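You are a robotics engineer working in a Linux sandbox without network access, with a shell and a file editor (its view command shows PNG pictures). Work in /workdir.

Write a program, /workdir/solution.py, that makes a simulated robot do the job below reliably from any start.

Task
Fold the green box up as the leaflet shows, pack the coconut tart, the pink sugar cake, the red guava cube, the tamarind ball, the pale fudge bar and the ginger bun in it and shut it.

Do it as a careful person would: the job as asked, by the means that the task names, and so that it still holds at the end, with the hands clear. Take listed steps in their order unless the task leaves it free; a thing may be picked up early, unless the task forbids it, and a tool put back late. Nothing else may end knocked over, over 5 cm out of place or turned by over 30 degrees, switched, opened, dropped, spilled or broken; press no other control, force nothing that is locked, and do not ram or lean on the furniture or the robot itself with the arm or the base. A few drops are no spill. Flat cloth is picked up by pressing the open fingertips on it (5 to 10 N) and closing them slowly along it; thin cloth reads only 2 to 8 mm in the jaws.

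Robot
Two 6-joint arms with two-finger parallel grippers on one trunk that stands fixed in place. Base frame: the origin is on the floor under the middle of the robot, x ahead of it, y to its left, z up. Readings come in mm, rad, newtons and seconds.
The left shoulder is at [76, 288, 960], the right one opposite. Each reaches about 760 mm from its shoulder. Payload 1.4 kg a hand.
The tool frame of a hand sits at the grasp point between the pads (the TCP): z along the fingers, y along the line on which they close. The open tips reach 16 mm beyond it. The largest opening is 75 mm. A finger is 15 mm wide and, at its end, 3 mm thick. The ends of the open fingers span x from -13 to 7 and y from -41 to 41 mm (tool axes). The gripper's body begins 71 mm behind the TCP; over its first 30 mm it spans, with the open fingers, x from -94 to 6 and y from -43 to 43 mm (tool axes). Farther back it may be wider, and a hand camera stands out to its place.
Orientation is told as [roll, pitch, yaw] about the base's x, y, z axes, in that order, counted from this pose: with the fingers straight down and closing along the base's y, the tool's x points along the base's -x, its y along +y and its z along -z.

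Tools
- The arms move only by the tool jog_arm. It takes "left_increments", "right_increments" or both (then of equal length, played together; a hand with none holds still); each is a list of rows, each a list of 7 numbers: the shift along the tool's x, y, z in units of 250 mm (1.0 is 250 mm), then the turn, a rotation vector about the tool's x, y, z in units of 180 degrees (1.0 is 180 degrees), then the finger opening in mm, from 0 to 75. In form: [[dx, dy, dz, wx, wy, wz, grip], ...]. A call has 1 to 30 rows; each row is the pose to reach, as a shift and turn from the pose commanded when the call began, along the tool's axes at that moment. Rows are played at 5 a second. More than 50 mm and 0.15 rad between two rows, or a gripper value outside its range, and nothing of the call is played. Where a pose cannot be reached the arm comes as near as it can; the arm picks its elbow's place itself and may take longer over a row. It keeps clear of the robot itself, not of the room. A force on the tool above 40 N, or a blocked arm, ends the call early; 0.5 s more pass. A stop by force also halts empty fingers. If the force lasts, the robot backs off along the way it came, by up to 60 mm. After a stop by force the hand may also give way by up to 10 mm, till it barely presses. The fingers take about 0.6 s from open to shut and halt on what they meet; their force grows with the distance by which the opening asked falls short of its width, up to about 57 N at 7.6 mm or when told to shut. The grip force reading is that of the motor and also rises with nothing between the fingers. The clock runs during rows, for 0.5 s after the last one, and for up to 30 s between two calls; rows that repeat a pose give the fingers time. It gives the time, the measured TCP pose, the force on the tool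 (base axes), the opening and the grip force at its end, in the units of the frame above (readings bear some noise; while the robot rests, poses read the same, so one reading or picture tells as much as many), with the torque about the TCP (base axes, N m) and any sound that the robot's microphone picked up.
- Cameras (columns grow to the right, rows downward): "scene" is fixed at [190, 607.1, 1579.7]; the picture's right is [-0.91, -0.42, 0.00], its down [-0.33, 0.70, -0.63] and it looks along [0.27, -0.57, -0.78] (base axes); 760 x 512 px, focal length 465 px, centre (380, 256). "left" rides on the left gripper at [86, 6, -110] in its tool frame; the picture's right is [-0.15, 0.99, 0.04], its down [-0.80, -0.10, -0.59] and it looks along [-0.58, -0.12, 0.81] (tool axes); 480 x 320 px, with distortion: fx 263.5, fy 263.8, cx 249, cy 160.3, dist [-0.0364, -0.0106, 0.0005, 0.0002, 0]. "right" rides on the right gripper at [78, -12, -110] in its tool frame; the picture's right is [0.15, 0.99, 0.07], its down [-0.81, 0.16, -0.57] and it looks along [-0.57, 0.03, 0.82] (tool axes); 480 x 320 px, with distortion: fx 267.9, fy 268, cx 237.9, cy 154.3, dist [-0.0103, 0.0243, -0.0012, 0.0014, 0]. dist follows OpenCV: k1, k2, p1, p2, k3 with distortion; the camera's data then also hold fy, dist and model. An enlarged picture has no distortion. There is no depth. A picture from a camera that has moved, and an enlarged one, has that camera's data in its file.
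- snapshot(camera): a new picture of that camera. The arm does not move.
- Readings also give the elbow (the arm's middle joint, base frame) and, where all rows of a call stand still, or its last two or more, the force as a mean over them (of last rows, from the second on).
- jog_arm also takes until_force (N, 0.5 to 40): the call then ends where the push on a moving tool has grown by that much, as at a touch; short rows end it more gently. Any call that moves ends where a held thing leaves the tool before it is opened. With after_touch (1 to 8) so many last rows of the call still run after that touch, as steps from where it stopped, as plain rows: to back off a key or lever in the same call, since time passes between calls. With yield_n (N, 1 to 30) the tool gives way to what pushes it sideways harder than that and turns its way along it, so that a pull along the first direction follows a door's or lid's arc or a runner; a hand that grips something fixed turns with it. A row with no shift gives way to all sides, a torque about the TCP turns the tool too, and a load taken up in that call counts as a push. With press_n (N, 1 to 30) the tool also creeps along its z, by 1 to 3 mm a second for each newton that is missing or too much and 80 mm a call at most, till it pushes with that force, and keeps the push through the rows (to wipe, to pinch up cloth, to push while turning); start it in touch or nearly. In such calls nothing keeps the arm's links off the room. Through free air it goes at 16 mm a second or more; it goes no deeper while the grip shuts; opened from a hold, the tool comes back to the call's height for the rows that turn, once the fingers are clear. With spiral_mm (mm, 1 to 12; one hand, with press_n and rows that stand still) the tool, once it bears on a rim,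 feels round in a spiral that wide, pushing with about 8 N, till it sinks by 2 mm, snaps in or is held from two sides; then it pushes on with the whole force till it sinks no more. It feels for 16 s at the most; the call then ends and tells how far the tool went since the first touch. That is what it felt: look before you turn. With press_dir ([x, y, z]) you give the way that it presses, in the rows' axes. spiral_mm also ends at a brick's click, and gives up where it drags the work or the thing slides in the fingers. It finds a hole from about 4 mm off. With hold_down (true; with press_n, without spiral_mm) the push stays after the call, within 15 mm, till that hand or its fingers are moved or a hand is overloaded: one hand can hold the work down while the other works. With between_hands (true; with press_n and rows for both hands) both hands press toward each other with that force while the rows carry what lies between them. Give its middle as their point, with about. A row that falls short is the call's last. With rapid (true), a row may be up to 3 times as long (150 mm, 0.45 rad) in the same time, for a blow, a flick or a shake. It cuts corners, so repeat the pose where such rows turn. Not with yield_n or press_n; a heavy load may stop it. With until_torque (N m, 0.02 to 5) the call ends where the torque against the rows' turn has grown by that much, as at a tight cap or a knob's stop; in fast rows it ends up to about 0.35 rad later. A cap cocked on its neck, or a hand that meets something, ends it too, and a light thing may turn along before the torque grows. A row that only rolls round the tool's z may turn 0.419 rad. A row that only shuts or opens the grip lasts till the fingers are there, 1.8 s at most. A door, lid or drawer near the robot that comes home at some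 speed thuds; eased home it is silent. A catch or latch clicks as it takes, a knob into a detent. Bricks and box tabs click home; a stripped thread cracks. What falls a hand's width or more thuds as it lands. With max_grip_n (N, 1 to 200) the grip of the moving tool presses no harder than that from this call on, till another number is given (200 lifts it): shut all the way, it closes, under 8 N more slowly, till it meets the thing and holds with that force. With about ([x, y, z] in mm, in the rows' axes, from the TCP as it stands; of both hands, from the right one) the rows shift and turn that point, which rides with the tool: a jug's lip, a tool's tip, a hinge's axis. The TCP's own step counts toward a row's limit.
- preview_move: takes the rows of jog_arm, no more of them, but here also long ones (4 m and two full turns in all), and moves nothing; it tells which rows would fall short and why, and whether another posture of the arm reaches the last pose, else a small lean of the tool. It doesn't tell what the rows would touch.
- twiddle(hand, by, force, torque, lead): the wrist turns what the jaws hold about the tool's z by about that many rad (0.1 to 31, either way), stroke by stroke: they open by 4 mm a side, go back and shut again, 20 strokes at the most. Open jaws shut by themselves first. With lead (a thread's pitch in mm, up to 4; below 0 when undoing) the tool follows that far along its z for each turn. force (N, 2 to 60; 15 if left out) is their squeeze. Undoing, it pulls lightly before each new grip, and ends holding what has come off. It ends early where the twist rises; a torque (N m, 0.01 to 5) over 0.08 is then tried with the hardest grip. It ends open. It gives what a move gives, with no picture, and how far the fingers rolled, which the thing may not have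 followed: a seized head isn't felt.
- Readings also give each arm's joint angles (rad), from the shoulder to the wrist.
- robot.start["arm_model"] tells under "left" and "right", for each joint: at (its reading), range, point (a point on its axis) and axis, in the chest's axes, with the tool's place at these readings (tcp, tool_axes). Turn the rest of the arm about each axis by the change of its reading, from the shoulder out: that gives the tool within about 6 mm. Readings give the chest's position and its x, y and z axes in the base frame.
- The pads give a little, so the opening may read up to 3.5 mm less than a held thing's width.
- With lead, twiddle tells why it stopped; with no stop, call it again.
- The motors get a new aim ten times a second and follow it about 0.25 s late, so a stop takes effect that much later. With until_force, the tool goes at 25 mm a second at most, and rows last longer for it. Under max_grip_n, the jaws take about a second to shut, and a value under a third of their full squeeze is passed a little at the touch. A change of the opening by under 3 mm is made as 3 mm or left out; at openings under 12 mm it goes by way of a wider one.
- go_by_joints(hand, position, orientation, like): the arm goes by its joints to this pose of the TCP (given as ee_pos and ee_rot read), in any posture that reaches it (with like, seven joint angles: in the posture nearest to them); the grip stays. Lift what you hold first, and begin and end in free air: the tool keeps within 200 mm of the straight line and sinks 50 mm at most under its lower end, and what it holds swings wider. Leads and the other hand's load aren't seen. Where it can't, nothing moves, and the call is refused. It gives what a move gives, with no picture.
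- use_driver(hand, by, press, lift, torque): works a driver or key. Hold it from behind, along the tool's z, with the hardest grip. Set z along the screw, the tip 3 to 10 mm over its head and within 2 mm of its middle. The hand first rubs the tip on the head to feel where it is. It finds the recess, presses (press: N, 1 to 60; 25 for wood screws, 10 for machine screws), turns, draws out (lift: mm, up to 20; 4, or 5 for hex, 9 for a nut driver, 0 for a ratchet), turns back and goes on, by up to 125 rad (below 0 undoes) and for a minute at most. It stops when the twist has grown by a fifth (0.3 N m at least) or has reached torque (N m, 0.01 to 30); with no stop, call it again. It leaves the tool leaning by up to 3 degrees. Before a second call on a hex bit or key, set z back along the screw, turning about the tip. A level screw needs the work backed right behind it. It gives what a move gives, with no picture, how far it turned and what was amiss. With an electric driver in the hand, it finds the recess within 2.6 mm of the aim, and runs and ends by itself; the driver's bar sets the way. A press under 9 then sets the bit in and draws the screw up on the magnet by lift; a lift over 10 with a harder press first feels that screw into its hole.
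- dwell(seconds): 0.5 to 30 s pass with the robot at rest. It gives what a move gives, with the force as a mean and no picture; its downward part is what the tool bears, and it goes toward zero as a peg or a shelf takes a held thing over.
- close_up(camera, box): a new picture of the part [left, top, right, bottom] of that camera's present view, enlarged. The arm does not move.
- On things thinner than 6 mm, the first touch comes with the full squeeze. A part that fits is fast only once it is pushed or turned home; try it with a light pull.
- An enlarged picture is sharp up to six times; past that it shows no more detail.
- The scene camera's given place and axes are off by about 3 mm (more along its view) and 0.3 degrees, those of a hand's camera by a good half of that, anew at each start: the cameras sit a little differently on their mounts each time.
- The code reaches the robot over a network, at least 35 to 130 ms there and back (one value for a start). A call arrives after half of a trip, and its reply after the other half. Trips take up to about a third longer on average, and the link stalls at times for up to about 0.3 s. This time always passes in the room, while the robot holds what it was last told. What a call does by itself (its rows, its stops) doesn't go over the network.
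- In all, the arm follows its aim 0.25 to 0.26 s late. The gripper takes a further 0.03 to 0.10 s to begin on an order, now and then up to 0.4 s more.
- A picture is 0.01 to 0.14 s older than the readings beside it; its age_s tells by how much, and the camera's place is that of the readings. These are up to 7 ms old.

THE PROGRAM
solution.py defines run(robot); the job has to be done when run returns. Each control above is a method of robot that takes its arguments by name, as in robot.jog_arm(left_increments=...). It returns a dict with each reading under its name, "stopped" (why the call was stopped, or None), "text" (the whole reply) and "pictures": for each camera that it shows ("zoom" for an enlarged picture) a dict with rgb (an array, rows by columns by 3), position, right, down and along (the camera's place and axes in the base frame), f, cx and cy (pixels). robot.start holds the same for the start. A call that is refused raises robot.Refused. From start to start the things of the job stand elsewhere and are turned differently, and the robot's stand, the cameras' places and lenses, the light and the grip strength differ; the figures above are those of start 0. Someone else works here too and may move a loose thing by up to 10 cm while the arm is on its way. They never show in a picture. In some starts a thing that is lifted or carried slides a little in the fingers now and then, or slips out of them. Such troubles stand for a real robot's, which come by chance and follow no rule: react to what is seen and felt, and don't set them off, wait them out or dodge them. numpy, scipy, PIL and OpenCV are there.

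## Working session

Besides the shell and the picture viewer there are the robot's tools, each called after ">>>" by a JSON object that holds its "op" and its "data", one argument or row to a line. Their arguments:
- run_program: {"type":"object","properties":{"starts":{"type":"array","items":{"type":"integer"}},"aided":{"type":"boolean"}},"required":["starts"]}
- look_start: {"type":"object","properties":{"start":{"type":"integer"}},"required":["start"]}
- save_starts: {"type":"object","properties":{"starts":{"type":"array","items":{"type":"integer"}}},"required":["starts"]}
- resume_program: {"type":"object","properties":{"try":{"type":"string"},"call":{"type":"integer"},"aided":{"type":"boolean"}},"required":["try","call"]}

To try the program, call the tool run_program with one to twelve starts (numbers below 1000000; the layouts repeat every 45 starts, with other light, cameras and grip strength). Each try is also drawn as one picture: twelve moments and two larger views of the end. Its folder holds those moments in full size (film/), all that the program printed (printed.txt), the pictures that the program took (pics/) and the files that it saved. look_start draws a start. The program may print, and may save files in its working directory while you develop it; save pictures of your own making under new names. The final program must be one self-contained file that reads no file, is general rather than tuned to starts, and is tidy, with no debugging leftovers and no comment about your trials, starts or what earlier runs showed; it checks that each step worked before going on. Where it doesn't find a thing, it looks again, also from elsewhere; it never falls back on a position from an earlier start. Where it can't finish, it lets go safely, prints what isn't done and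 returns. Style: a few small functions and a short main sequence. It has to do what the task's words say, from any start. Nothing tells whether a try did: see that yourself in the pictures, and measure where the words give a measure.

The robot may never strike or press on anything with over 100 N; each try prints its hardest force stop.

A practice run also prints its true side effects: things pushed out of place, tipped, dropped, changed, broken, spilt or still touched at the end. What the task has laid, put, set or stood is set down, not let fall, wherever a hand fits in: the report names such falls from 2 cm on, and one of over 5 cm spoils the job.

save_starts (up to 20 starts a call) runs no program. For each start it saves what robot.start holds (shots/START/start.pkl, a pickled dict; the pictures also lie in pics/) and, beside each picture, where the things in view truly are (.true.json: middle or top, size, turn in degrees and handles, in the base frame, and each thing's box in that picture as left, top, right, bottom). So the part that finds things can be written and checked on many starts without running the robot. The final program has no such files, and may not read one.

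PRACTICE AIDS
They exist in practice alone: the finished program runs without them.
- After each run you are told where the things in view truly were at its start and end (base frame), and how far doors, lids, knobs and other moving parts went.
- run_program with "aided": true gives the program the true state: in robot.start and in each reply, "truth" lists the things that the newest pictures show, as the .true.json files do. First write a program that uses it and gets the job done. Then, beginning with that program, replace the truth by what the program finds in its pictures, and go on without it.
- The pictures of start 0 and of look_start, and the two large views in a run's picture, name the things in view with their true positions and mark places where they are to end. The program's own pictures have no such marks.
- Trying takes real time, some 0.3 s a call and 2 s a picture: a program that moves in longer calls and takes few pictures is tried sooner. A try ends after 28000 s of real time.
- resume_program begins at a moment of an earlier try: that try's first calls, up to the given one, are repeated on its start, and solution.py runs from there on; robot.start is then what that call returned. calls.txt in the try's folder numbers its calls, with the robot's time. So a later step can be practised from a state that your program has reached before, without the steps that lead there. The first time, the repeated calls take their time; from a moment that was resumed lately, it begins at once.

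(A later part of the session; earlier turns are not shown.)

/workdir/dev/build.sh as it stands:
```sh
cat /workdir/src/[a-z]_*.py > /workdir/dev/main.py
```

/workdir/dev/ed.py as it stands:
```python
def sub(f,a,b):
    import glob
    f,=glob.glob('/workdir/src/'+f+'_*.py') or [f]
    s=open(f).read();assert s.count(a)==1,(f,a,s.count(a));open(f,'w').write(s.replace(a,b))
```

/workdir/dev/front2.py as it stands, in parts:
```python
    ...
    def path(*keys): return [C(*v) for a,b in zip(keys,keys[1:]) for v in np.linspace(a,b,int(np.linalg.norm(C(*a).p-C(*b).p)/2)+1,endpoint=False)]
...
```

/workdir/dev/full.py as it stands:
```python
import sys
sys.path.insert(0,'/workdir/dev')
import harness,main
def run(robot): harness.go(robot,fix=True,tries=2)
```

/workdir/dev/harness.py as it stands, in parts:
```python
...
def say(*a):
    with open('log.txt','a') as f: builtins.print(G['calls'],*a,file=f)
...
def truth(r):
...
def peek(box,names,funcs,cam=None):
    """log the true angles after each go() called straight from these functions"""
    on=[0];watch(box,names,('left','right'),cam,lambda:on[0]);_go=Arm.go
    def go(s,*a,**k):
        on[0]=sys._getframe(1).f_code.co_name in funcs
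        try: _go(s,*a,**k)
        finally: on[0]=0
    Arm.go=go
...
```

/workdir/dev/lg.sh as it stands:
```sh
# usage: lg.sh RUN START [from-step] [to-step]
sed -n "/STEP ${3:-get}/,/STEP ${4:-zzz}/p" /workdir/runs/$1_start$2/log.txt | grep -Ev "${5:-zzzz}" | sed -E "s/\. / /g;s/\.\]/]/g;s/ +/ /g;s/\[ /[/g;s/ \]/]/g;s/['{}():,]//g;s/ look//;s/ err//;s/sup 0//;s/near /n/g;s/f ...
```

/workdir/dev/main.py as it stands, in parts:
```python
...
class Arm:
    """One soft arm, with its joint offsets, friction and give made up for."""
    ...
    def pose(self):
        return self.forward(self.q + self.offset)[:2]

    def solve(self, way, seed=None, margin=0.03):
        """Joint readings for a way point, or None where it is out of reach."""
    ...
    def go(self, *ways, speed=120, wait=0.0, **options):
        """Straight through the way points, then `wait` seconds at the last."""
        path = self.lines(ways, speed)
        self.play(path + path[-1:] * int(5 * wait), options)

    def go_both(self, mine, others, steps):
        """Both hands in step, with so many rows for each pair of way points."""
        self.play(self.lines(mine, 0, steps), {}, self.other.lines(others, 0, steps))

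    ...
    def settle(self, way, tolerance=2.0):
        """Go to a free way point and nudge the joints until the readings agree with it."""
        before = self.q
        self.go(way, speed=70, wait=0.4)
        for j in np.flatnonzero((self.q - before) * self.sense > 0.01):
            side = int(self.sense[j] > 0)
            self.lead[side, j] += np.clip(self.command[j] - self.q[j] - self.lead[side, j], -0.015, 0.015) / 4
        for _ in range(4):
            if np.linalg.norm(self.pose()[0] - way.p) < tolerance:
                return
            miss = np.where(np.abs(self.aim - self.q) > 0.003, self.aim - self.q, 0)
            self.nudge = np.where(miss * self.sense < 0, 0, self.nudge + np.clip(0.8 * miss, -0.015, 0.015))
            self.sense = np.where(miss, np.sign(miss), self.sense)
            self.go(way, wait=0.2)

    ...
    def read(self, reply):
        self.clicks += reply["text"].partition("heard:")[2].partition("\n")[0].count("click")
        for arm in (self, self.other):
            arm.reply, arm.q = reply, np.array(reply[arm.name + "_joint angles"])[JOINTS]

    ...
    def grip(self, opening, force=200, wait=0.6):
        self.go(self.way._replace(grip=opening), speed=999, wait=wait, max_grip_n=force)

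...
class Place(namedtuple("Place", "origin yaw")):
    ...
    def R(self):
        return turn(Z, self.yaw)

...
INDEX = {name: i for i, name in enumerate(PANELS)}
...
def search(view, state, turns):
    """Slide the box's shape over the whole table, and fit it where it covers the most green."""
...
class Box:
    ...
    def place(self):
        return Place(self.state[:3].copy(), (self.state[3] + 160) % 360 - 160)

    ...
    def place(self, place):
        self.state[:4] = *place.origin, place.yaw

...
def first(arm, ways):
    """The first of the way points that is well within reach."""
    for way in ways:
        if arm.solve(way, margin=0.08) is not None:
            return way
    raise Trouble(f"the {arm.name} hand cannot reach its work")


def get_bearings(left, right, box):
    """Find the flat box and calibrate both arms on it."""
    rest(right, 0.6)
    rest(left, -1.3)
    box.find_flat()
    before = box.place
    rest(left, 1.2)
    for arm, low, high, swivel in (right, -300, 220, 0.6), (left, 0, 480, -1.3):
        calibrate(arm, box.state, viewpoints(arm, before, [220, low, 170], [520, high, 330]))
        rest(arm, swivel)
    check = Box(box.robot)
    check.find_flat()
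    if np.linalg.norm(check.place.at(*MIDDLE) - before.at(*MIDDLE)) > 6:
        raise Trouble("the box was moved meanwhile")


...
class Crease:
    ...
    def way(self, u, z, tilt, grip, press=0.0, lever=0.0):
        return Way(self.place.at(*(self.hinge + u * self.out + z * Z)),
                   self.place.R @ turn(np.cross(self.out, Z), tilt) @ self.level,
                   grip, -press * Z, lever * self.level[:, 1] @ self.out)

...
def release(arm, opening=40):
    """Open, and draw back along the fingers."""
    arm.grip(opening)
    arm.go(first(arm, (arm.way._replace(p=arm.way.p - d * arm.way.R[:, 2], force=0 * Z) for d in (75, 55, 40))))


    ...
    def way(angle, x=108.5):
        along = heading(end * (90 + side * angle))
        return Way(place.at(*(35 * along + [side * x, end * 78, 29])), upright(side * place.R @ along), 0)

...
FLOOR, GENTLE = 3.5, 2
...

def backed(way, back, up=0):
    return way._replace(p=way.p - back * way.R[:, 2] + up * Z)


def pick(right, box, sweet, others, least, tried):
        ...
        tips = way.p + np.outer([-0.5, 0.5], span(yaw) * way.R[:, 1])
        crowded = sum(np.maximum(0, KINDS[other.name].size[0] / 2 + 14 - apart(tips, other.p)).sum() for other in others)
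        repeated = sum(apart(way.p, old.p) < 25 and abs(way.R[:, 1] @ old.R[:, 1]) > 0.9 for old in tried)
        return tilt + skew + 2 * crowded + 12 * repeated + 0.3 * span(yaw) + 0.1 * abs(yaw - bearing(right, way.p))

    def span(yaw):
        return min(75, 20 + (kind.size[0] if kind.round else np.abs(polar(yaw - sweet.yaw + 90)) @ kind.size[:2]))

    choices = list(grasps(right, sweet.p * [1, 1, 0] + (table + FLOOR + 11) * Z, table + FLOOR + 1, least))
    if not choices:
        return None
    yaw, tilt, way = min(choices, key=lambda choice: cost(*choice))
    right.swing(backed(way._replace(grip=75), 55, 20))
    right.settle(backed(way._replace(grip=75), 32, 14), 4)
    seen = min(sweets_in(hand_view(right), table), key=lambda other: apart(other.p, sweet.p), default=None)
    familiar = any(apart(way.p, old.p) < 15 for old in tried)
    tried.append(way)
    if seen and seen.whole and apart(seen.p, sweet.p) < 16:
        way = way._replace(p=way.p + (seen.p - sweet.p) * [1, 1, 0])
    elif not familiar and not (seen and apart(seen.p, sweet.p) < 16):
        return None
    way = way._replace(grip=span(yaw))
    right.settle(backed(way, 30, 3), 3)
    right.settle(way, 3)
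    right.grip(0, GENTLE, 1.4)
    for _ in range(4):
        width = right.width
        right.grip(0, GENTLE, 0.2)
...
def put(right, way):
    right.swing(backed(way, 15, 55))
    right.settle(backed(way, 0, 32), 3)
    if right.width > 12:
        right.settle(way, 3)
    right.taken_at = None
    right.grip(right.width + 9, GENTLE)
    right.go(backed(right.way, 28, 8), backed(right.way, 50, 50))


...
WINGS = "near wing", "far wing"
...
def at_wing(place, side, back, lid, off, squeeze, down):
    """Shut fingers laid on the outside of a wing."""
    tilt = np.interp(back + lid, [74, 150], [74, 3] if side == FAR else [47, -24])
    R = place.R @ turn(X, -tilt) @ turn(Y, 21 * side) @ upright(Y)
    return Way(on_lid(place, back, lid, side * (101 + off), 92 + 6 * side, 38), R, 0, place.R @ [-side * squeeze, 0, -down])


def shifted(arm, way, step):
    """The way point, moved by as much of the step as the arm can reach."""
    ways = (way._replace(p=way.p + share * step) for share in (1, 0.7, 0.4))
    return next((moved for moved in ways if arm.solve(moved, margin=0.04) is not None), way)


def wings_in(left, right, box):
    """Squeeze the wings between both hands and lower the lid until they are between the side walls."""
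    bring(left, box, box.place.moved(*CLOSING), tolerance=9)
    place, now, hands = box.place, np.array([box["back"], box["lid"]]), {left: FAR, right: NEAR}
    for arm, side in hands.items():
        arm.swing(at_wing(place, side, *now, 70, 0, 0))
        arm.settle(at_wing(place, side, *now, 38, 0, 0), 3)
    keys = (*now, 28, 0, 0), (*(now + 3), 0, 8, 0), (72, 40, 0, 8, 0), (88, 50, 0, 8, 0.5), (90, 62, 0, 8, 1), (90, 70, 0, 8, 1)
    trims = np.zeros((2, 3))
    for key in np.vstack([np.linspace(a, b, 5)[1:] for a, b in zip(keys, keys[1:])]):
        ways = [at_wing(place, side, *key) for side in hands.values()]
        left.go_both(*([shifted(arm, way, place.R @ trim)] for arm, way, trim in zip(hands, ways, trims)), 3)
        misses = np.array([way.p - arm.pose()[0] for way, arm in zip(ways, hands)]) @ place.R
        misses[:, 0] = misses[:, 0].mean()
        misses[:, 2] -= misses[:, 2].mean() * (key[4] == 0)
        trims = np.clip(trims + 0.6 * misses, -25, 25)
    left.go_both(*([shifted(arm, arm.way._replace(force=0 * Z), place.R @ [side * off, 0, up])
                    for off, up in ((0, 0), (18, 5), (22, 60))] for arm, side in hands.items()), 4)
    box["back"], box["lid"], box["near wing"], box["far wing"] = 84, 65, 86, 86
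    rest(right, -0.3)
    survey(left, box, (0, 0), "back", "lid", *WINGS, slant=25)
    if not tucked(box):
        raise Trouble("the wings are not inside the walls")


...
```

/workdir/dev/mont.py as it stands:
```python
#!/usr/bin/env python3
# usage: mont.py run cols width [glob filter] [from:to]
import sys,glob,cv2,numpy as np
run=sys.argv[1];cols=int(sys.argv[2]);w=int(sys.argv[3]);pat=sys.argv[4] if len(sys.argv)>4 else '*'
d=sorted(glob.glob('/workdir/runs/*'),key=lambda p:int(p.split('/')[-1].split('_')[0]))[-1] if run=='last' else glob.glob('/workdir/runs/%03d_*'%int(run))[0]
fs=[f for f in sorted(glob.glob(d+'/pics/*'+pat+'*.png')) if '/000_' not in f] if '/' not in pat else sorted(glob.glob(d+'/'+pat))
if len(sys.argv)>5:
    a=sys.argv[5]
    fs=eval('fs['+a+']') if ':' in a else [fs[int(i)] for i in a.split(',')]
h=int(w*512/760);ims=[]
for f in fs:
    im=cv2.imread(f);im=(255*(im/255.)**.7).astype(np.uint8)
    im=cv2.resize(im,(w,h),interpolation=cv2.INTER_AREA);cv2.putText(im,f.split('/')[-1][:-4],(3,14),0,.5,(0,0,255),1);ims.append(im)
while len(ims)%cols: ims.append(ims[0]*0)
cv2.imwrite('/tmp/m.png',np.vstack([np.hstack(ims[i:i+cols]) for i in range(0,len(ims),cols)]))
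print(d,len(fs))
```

View /tmp/m.png

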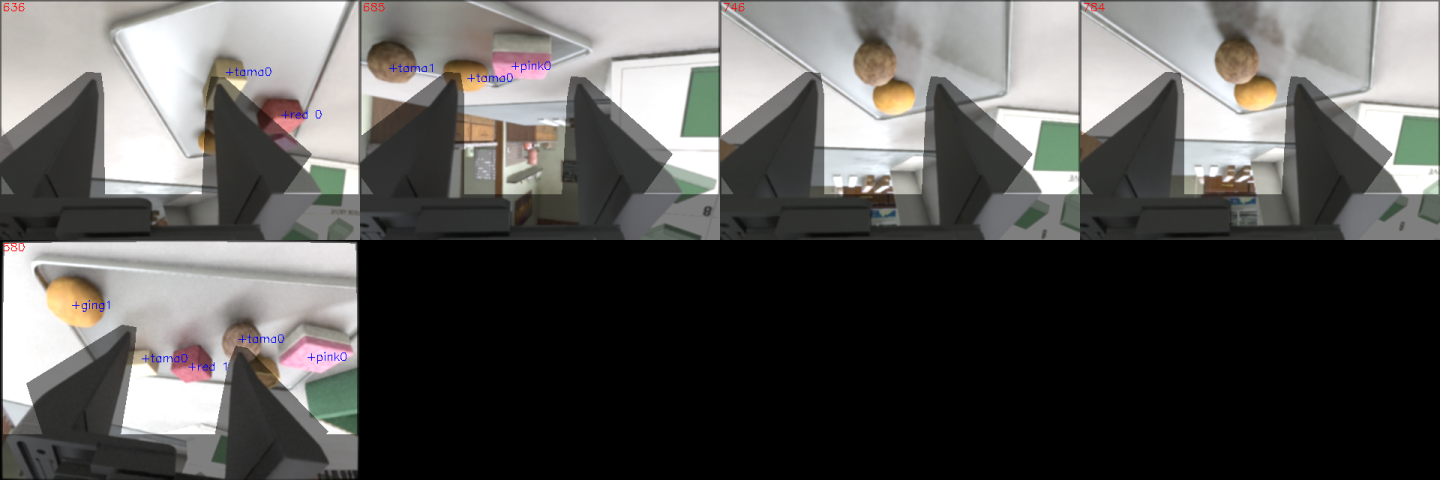

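```bash
cd /workdir && python3 - <<'E'
import sys;sys.path.insert(0,'dev')
from ed import sub
sub('g','''def shifted(arm, way, step):
    """The way point, moved by as much of the step as the arm can reach."""
    ways = (way._replace(p=way.p + share * step) for share in (1, 0.7, 0.4))
    return next((moved for moved in ways if arm.solve(moved, margin=0.04) is not None), way)


''','')
sub('d','''def get_bearings(''','''def shifted(arm, way, step):
    """The way point, moved by as much of the step as the arm can reach."""
    ways = (way._replace(p=way.p + share * step) for share in (1, 0.8, 0.6, 0.3))
    return next((moved for moved in ways if arm.solve(moved, margin=0.04) is not None), way)


def get_bearings(''')
sub('e','''    arm.go(first(arm, (arm.way._replace(p=arm.way.p - d * arm.way.R[:, 2], force=0 * Z) for d in (75, 55, 40))))
''','''    arm.go(shifted(arm, arm.way._replace(force=0 * Z), -75 * arm.way.R[:, 2]))
''')
sub('f','''        way = way._replace(p=way.p + (seen.p - sweet.p) * [1, 1, 0])
''','''        way = shifted(right, way, (seen.p - sweet.p) * [1, 1, 0])
''')
sub('f','''def backed(way, back, up=0):
    return way._replace(p=way.p - back * way.R[:, 2] + up * Z)
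''','''def backed(arm, way, back, up):
    return shifted(arm, way, up * Z - back * way.R[:, 2])
''')
s=open('src/f_pack.py').read();s=s.replace('backed(way','backed(right, way').replace('backed(right.way','backed(right, right.way');open('src/f_pack.py','w').write(s)
sub('f','table + FLOOR + 1, least','table + FLOOR + 2, least')
sub('f','''    for _ in range(4):
        width = right.width
        right.grip(0, GENTLE, 0.2)
''','''    right.settle(backed(right, right.way, 0, 3), 2.5)  # fingers that rub on the tray do not shut
    for _ in range(4):
        width = right.width
        right.grip(0, GENTLE, 0.2)
''')
sub('f',"backed(right, right.way, 25, 42), speed=80)","backed(right, right.way, 25, 42), speed=80, wait=0.6)")
E
sh dev/build.sh; cat > solution.py <<'E'
import sys
sys.path.insert(0,'/workdir/dev')
import harness,main
from main import *
from harness import say,truth
I=lambda v:' '.join('%.0f'%x for x in v)
def spy(L,R,box):
    _gb=Arm.go_both;n=[0]
    def gb(s,*a):
        _gb(s,*a);n[0]+=1
        if n[0]%2==0:
            P=box.place;t=truth(s.robot.snapshot(camera='right'));u=truth(s.robot.snapshot(camera='scene'));t=np.where(t==t,t,u)
            say('L',I((L.pose()[0]-P.origin)@P.R),'R',I((R.pose()[0]-P.origin)@P.R),'a',I(t[4+INDEX[k]] for k in('back','lid',*WINGS)),'d',I((np.r_[t[:2]-P.origin[:2],0]@P.R)[:2]),I([t[3]-P.yaw,t[4]]))
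    Arm.go_both=gb
def run(robot): harness.go(robot,'x',at=863,steps=[spy,shut],fix=True,tries=1)
E
```

```text
(no output)
```

>>> {"op": "resume_program", "data": {
  "try": "124_start8",
  "call": 863,
  "aided": true
}}

```text
start 8: the program ran to its end; ended at 1861 s after 66 calls; force stops 0; side effects: none; picture: runs/125_start8/film.png
truly, at the start (base frame, mm): green box middle [430.0, 141.0, 749.0], turned -12.0 degrees; coconut tart middle [546.0, -231.0, 761.0], turned -2.0 degrees; green box inside top [430.0, 143.0, 750.0], turned -12.0 degrees; pink sugar cake middle [673.0, -105.0, 763.0], turned -110.0 degrees; red guava cube middle [628.0, -146.0, 764.0], turned -73.0 degrees; tamarind ball middle [654.0, -203.0, 765.0], turned 122.0 degrees; pale fudge bar middle [600.0, -297.0, 763.0], turned 15.0 degrees; ginger bun middle [712.0, -173.0, 763.0], turned -160.0 degrees; green box left front ear middle [283.0, 64.0, 749.0], turned to 0.0 degrees (shut 90.0, open 0.0); green box left side middle [304.0, 168.0, 749.0], turned to 0.0 degrees (shut 90.0, open 0.0); green box wall top middle [403.0, 16.0, 749.0], turned to -0.0 degrees (shut 90.0, open 0.0); green box front wall middle [408.0, 40.0, 749.0], turned to -0.0 degrees (shut 90.0, open 0.0); green box inner wall middle [398.0, -8.0, 749.0], turned to 0.0 degrees (shut 90.0, open 0.0); green box left back ear middle [326.0, 268.0, 749.0], turned to 0.0 degrees (shut 90.0, open 0.0); green box back wall middle [451.0, 242.0, 749.0], turned to -0.0 degrees (shut 90.0, open 0.0); green box right front ear middle [533.0, 12.0, 749.0], turned to 0.0 degrees (shut 90.0, open 0.0)
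truly, at the end (base frame, mm): green box middle [409.0, 145.0, 749.0], turned 53.0 degrees; coconut tart middle [408.0, 216.0, 760.0], turned 96.0 degrees; green box inside top [408.0, 146.0, 750.0], turned 53.0 degrees; pink sugar cake middle [344.0, 125.0, 762.0], turned 19.0 degrees; red guava cube middle [376.0, 167.0, 763.0], turned 21.0 degrees; tamarind ball middle [432.0, 125.0, 764.0], turned -108.0 degrees; pale fudge bar middle [460.0, 181.0, 762.0], turned 102.0 degrees; ginger bun middle [394.0, 92.0, 762.0], turned -57.0 degrees; green box lid flap middle [323.0, 210.0, 933.0], turned to 95.8 degrees (shut 90.0, open 0.0); green box left lid wing middle [259.0, 119.0, 861.0], turned to 54.6 degrees (shut 90.0, open 0.0); green box lid middle [315.0, 216.0, 857.0], turned to 36.3 degrees (shut 90.0, open 0.0); green box left side middle [345.0, 59.0, 770.0], turned to 88.5 degrees (shut 90.0, open 0.0); green box wall top middle [472.0, 98.0, 792.0], turned to 81.3 degrees (shut 90.0, open 0.0); green box left back ear middle [297.0, 126.0, 771.0], turned to 88.3 degrees (shut 90.0, open 0.0); green box inner wall middle [469.0, 100.0, 772.0], turned to 97.6 degrees (shut 90.0, open 0.0); green box front wall middle [475.0, 96.0, 770.0], turned to 89.4 degrees (shut 90.0, open 0.0)
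truly, parts that move: green box left front ear turns from 90 (shut) to 0 (open) degrees: 0 at the start, -1.5 to 149 on the way, 89.6 at the end; green box left side turns from 90 (shut) to 0 (open) degrees: 0 at the start, 0 to 135.4 on the way, 88.5 at the end; green box wall top turns from 90 (shut) to 0 (open) degrees: -0 at the start, -0.1 to 96.8 on the way, 81.3 at the end; green box front wall turns from 90 (shut) to 0 (open) degrees: -0 at the start, -1.3 to 91.1 on the way, 89.4 at the end; green box inner wall turns from 90 (shut) to 0 (open) degrees: 0 at the start, 0 to 110.1 on the way, 97.6 at the end; green box left back ear turns from 90 (shut) to 0 (open) degrees: 0 at the start, -1.5 to 148.6 on the way, 88.3 at the end; green box back wall turns from 90 (shut) to 0 (open) degrees: -0 at the start, -0.5 to 79.9 on the way, 48.2 at the end; green box right front ear turns from 90 (shut) to 0 (open) degrees: 0 at the start, -24.4 to 150.1 on the way, 89.5 at the end
FAILED shut
```

```bash
cd /workdir && head -2 runs/125_start8/log.txt; sh dev/lg.sh 125 8 spy | tr '|' '\n'
```

```text
0 /workdir/runs/124_start8/at863.pkl 4.199999999999989
863 resumed 0.014000000000000012
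863 STEP spy t 1773.5
863 STEP shut t 1773.5
867 pinch w 2.0 e [0 1 1]
873 [424 210 65] [3.2 5.7 -0.2] .67 nback ear 83 88 nwing 51 46 fwing 52 46 
882 L 112 96 140 R -114 95 130 a nan 26 75 72 d -3 1 -1 0
886 L 96 90 142 R -101 91 130 a 50 26 96 96 d -4 0 -1 0
890 L 97 52 137 R -100 61 124 a nan 34 95 96 d -3 -0 -2 0
894 L 98 19 125 R -98 27 114 a nan 37 93 97 d 1 -4 -1 0
898 L 98 -2 106 R -98 10 96 a nan 46 92 97 d 2 -4 -1 0
902 L 100 -18 82 R -97 -7 74 a nan 57 91 96 d 4 -5 0 0
906 L 100 -21 71 R -97 -11 64 a nan nan 92 96 d 4 -5 0 0
910 L 96 -16 55 R -97 -15 56 a nan 63 94 94 d 0 0 2 0
914 L 96 -18 50 R -97 -16 49 a nan 65 93 94 d 0 0 2 0
918 L 96 -19 46 R -97 -16 45 a nan 67 93 95 d 0 3 2 0
922 [415 150 53] [1.1 3.2 -0.2] .75 back 47 48 lid 37 36 nwing 51 55 fback ear 84 88 fwing 55 56 
922 !! shut the wings are not inside the walls
929 [416 148 53] [2.6 1.3 -0.4] .69  
```

```bash
cd /workdir && python3 - <<'E'
s=open('solution.py').read()
s=s.replace('''        _gb(s,*a);n[0]+=1
        if n[0]%2==0:
''','''      for u,v in zip(*a[:2]):
        _gb(s,[u],[v],a[2]);n[0]+=1
        if n[0]>=20 or n[0]%6==0:
''').replace("P=box.place;t=","P=box.place;s.robot.snapshot(camera='left');t=")
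open('solution.py','w').write(s)
E
```

```text
(no output)
```

>>> {"op": "resume_program", "data": {
  "try": "124_start8",
  "call": 863,
  "aided": true
}}

```text
start 8: the program ran to its end; ended at 1863 s after 70 calls; force stops 0; side effects: none; picture: runs/126_start8/film.png
truly, at the start (base frame, mm): green box middle [430.0, 141.0, 749.0], turned -12.0 degrees; coconut tart middle [546.0, -231.0, 761.0], turned -2.0 degrees; green box inside top [430.0, 143.0, 750.0], turned -12.0 degrees; pink sugar cake middle [673.0, -105.0, 763.0], turned -110.0 degrees; red guava cube middle [628.0, -146.0, 764.0], turned -73.0 degrees; tamarind ball middle [654.0, -203.0, 765.0], turned 122.0 degrees; pale fudge bar middle [600.0, -297.0, 763.0], turned 15.0 degrees; ginger bun middle [712.0, -173.0, 763.0], turned -160.0 degrees; green box left front ear middle [283.0, 64.0, 749.0], turned to 0.0 degrees (shut 90.0, open 0.0); green box left side middle [304.0, 168.0, 749.0], turned to 0.0 degrees (shut 90.0, open 0.0); green box wall top middle [403.0, 16.0, 749.0], turned to -0.0 degrees (shut 90.0, open 0.0); green box front wall middle [408.0, 40.0, 749.0], turned to -0.0 degrees (shut 90.0, open 0.0); green box inner wall middle [398.0, -8.0, 749.0], turned to 0.0 degrees (shut 90.0, open 0.0); green box left back ear middle [326.0, 268.0, 749.0], turned to 0.0 degrees (shut 90.0, open 0.0); green box back wall middle [451.0, 242.0, 749.0], turned to -0.0 degrees (shut 90.0, open 0.0); green box right front ear middle [533.0, 12.0, 749.0], turned to 0.0 degrees (shut 90.0, open 0.0)
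truly, at the end (base frame, mm): green box middle [392.0, 61.0, 749.0], turned 41.0 degrees; coconut tart middle [405.0, 129.0, 760.0], turned 83.0 degrees; green box inside top [391.0, 63.0, 750.0], turned 41.0 degrees; pink sugar cake middle [323.0, 55.0, 762.0], turned 6.0 degrees; red guava cube middle [364.0, 90.0, 763.0], turned 10.0 degrees; tamarind ball middle [409.0, 34.0, 764.0], turned -122.0 degrees; pale fudge bar middle [449.0, 83.0, 762.0], turned 90.0 degrees; ginger bun middle [364.0, 11.0, 762.0], turned -69.0 degrees; green box wall top middle [443.0, 2.0, 792.0], turned to 81.3 degrees (shut 90.0, open 0.0); green box left side middle [311.0, -9.0, 770.0], turned to 88.5 degrees (shut 90.0, open 0.0); green box inner wall middle [441.0, 5.0, 772.0], turned to 97.6 degrees (shut 90.0, open 0.0); green box left front ear middle [383.0, -50.0, 771.0], turned to 89.9 degrees (shut 90.0, open 0.0); green box lid flap middle [275.0, 195.0, 902.0], turned to 96.9 degrees (shut 90.0, open 0.0); green box left back ear middle [278.0, 66.0, 771.0], turned to 88.3 degrees (shut 90.0, open 0.0); green box front wall middle [446.0, 0.0, 770.0], turned to 89.4 degrees (shut 90.0, open 0.0); green box lid middle [288.0, 181.0, 828.0], turned to 47.5 degrees (shut 90.0, open 0.0)
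truly, parts that move: green box left front ear turns from 90 (shut) to 0 (open) degrees: 0 at the start, 0 to 89.9 on the way, 89.9 at the end; green box left side turns from 90 (shut) to 0 (open) degrees: 0 at the start, 0 to 89.1 on the way, 88.5 at the end; green box wall top turns from 90 (shut) to 0 (open) degrees: -0 at the start, -0 to 81.3 on the way, 81.3 at the end; green box front wall turns from 90 (shut) to 0 (open) degrees: -0 at the start, -0 to 89.4 on the way, 89.4 at the end; green box inner wall turns from 90 (shut) to 0 (open) degrees: 0 at the start, 0 to 97.6 on the way, 97.6 at the end; green box left back ear turns from 90 (shut) to 0 (open) degrees: 0 at the start, 0 to 88.3 on the way, 88.3 at the end; green box back wall turns from 90 (shut) to 0 (open) degrees: -0 at the start, -0 to 83.6 on the way, 15 at the end; green box right front ear turns from 90 (shut) to 0 (open) degrees: 0 at the start, 0 to 0 on the way, 0 at the end
FAILED shut
```

```bash
cd /workdir && sh dev/lg.sh 126 8 shut | tr '|' '\n'; python3 dev/mont.py 126 3 420 '*' 10:22
```

```text
863 STEP shut t 1773.5
868 pinch w 2.0 e [-0 0 -1]
874 [421 209 65] [3.6 4.5 -0.5] .65 nback ear 83 88 nwing 51 46 fwing 52 46 
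888 L 96 52 137 R -99 60 126 a 60 32 95 95 d -3 0 -3 0
897 L 99 -19 83 R -98 -8 74 a 81 54 92 96 d 2 -4 -1 0
906 L 97 -21 50 R -97 -15 48 a 83 66 91 94 d 1 2 1 0
911 L 97 -20 44 R -97 -14 45 a 83 67 91 93 d 1 2 1 0
915 L 109 -17 43 R -96 -14 44 a 83 67 92 87 d 3 3 1 0
919 L 112 -11 44 R -96 -17 46 a 83 66 86 86 d 5 5 2 0
923 L 118 -8 69 R -115 -14 83 a 83 65 86 86 d -5 4 1 0
926 [421 209 65] [24.6 146.5 23.5] .25 back 84 0 lid 65 89 flap 96 103 nwing 86 55 fback ear 83 88 fwing 86 56 NOLOOK
926 FIXED
926 !! shut the wings are not inside the walls
933 [401 66 41] [4.1 3.6 0.1] .58 flap 103 97 nback ear 84 88 

/workdir/runs/126_start8 12
```

View /tmp/m.png

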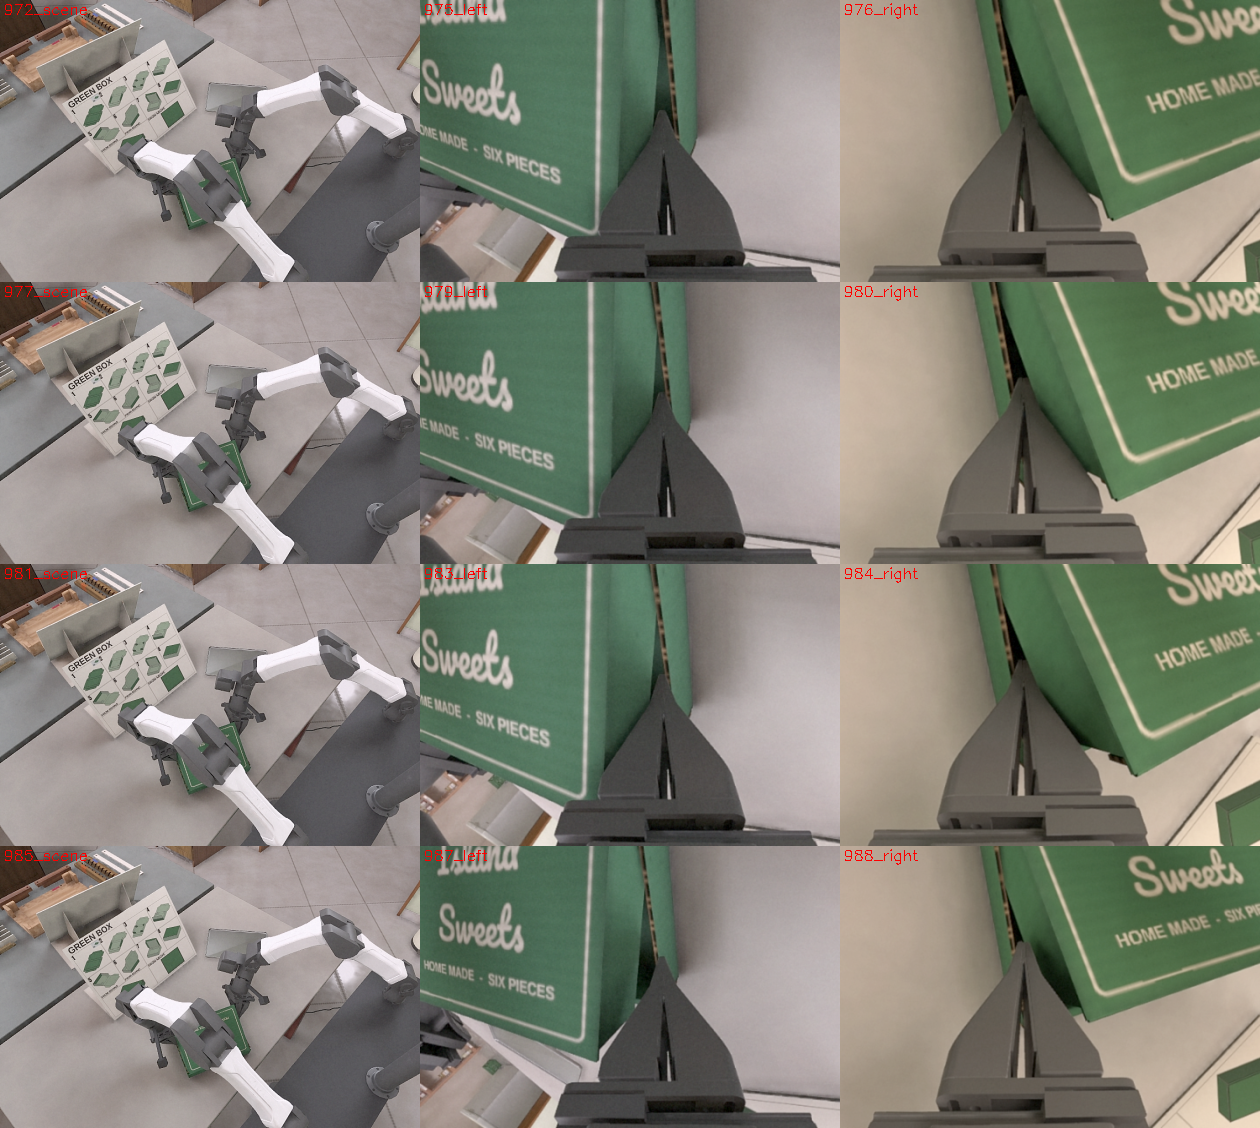

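```bash
cd /workdir && python3 - <<'E'
import sys;sys.path.insert(0,'dev')
from ed import sub
sub('g','''    left.go_both(*([shifted(arm, arm.way._replace(force=0 * Z), place.R @ [side * off, 0, up])
                    for off, up in ((0, 0), (18, 5), (22, 60))] for arm, side in hands.items()), 4)
''','''    back = (90, 60, 10), (90, 56, 28), (88, 45, 30), (72, 40, 30), (55, 30, 30)
    left.go_both(*([shifted(arm, at_wing(place, side, *angles, 0, 0, 0), side * off * place.R @ X)
                    for *angles, off in back] for arm, side in hands.items()), 4)
''')
sub('g',"(90, 62, 0, 8, 1), (90, 70, 0, 8, 1)","(90, 62, 0, 8, 1), (90, 68, 0, 8, 1)")
s=open('solution.py').read().replace("n[0]>=20 or n[0]%6==0","n[0]>=20").replace("s.robot.snapshot(camera='left');","").replace("    Arm.go_both=gb\n","    Arm.go_both=gb;harness.peek(box,('back','lid','flap',*WINGS),('shut',),'scene')\n")
open('solution.py','w').write(s)
E
sh dev/build.sh
```

```text
(no output)
```

>>> {"op": "resume_program", "data": {
  "try": "124_start8",
  "call": 863,
  "aided": true
}}

```text
start 8: the program ran to its end; ended at 1871 s after 65 calls; force stops 0; side effects: none; picture: runs/127_start8/film.png
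truly, at the start (base frame, mm): green box middle [430.0, 141.0, 749.0], turned -12.0 degrees; coconut tart middle [546.0, -231.0, 761.0], turned -2.0 degrees; green box inside top [430.0, 143.0, 750.0], turned -12.0 degrees; pink sugar cake middle [673.0, -105.0, 763.0], turned -110.0 degrees; red guava cube middle [628.0, -146.0, 764.0], turned -73.0 degrees; tamarind ball middle [654.0, -203.0, 765.0], turned 122.0 degrees; pale fudge bar middle [600.0, -297.0, 763.0], turned 15.0 degrees; ginger bun middle [712.0, -173.0, 763.0], turned -160.0 degrees; green box left front ear middle [283.0, 64.0, 749.0], turned to 0.0 degrees (shut 90.0, open 0.0); green box left side middle [304.0, 168.0, 749.0], turned to 0.0 degrees (shut 90.0, open 0.0); green box wall top middle [403.0, 16.0, 749.0], turned to -0.0 degrees (shut 90.0, open 0.0); green box front wall middle [408.0, 40.0, 749.0], turned to -0.0 degrees (shut 90.0, open 0.0); green box inner wall middle [398.0, -8.0, 749.0], turned to 0.0 degrees (shut 90.0, open 0.0); green box left back ear middle [326.0, 268.0, 749.0], turned to 0.0 degrees (shut 90.0, open 0.0); green box back wall middle [451.0, 242.0, 749.0], turned to -0.0 degrees (shut 90.0, open 0.0); green box right front ear middle [533.0, 12.0, 749.0], turned to 0.0 degrees (shut 90.0, open 0.0)
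truly, at the end (base frame, mm): green box inside top [412.0, 209.0, 750.0], turned 65.0 degrees; green box lid middle [409.0, 210.0, 788.0], turned to 92.2 degrees (shut 90.0, open 0.0); green box left lid wing middle [367.0, 116.0, 772.0], turned to 87.4 degrees (shut 90.0, open 0.0); green box left side middle [368.0, 111.0, 770.0], turned to 89.3 degrees (shut 90.0, open 0.0); green box wall top middle [484.0, 175.0, 792.0], turned to 81.3 degrees (shut 90.0, open 0.0); green box left front ear middle [451.0, 103.0, 771.0], turned to 89.5 degrees (shut 90.0, open 0.0); green box inner wall middle [481.0, 177.0, 772.0], turned to 97.6 degrees (shut 90.0, open 0.0); green box lid flap middle [476.0, 179.0, 768.0], turned to 96.0 degrees (shut 90.0, open 0.0); green box front wall middle [487.0, 174.0, 770.0], turned to 89.4 degrees (shut 90.0, open 0.0); green box back wall middle [339.0, 242.0, 770.0], turned to 90.3 degrees (shut 90.0, open 0.0); green box right lid wing middle [454.0, 302.0, 772.0], turned to 87.5 degrees (shut 90.0, open 0.0); green box right side middle [458.0, 305.0, 770.0], turned to 89.7 degrees (shut 90.0, open 0.0); baking tray middle [645.0, -192.0, 751.0], turned 129.0 degrees; leaflet middle [818.0, 179.0, 880.0], turned -88.0 degrees
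truly, parts that move: green box left front ear turns from 90 (shut) to 0 (open) degrees: 0 at the start, 0 to 89.6 on the way, 89.5 at the end; green box left side turns from 90 (shut) to 0 (open) degrees: 0 at the start, 0 to 89.3 on the way, 89.3 at the end; green box wall top turns from 90 (shut) to 0 (open) degrees: -0 at the start, -0 to 81.3 on the way, 81.3 at the end; green box front wall turns from 90 (shut) to 0 (open) degrees: -0 at the start, -0 to 89.4 on the way, 89.4 at the end; green box inner wall turns from 90 (shut) to 0 (open) degrees: 0 at the start, 0 to 97.6 on the way, 97.6 at the end; green box left back ear turns from 90 (shut) to 0 (open) degrees: 0 at the start, 0 to 96.4 on the way, 89 at the end; green box back wall turns from 90 (shut) to 0 (open) degrees: -0 at the start, -0 to 90.4 on the way, 90.3 at the end; green box right front ear turns from 90 (shut) to 0 (open) degrees: 0 at the start, 0 to 0 on the way, 0 at the end
```

```bash
cd /workdir && sh dev/lg.sh 127 8 shut | tr '|' '\n'; python3 dev/mont.py 127 3 420 'left'
```

```text
863 STEP shut t 1773.5
868 pinch w 2.0 e [-0 0 -1]
874 [422 210 64] [4.1 4.2 -0.6] .65 nback ear 83 88 nwing 51 46 fwing 52 46 
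901 L 96 -18 48 R -98 -14 44 a nan 67 93 95 d -1 4 2 0
904 L 112 -28 64 R -110 -13 54 a nan 64 86 87 d -2 4 1 0
907 L 127 -19 64 R -129 -11 61 a nan nan 86 87 d -2 4 1 0
910 L 129 -8 90 R -130 -2 83 a nan 64 86 87 d -2 4 1 0
913 L 131 28 119 R -130 33 110 a nan 64 86 87 d -2 4 1 0
916 L 132 78 139 R -130 82 125 a 84 64 86 87 d -2 4 1 0
919 [423 215 66] [4.6 4.9 0.6] .75 back 91 84 lid 58 64 nwing 86 86 fwing 86 87 
924 tip 2 -14 41 f 0 0 -9 w 0.0 a 90 92 96 87 88 d -5 -5
926 tip 1 -12 109 w 0.0 a 90 92 96 87 88 d -5 -5
928 [415 209 65] [-3.1 -0.8 -0.4] .88 back 94 90 lid 86 92 nwing 86 87 fwing 86 88 
928 END

/workdir/runs/127_start8 4
```

View /tmp/m.png

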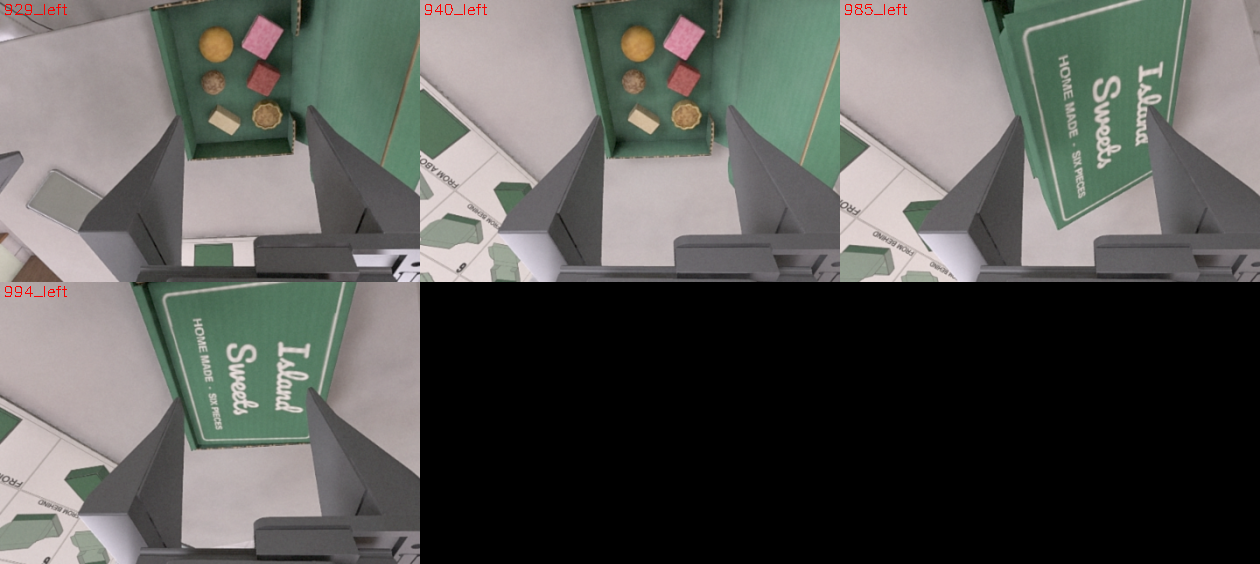

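```bash
cd /workdir && sed -i 's/fix=True,tries=2/fix=False,tries=4/' dev/full.py && cp dev/full.py solution.py && cat > dev/ls.sh <<'E'
# short log: troubles, step times, picks, clicks and bad looks
for d in /workdir/runs/$1_start*; do echo "== ${d##*start}"; python3 - $d <<'P'
import sys,re
out=[]
for l in open(sys.argv[1]+'/log.txt'):
    w=l.split()
    if len(w)<2: continue
    if w[1]=='STEP': out.append(f'{w[0]} {w[2].upper()[:12]}')
    elif w[1]=='look':
        e=[abs(float(x)) for x in re.search(r'err \[(.*?)\]',l)[1].split()]
        a=[(n,x,y) for n,x,y in re.findall(r"'([a-z ]+)': \((-?\d+), (-?\d+)\)",l) if abs(int(x)-int(y))>11 and int(y)>-5]
        if max(e[:2])>8 or e[2]>4 or a or 'should' in l: out.append(f"{w[0]} look {[round(x) for x in e if x==x]} {l.split('sup')[1][2:5]} {' '.join(' '.join(x) for x in a)}")
    elif w[1]=='!!': out.append(w[0]+' !'+l.split('!!')[1].strip()[:90])
    elif w[1]=='catch': out.append('c'+w[3])
    elif w[1]=='pick': out.append(w[2][:2]+w[-1][:2])
    elif w[1]=='in': out.append('in'+w[2])
    elif w[1] in('heard','END') or not w[0].isdigit(): out.append(l.strip())
print('|'.join(out))
P
done; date
E
```

```text
(no output)
```

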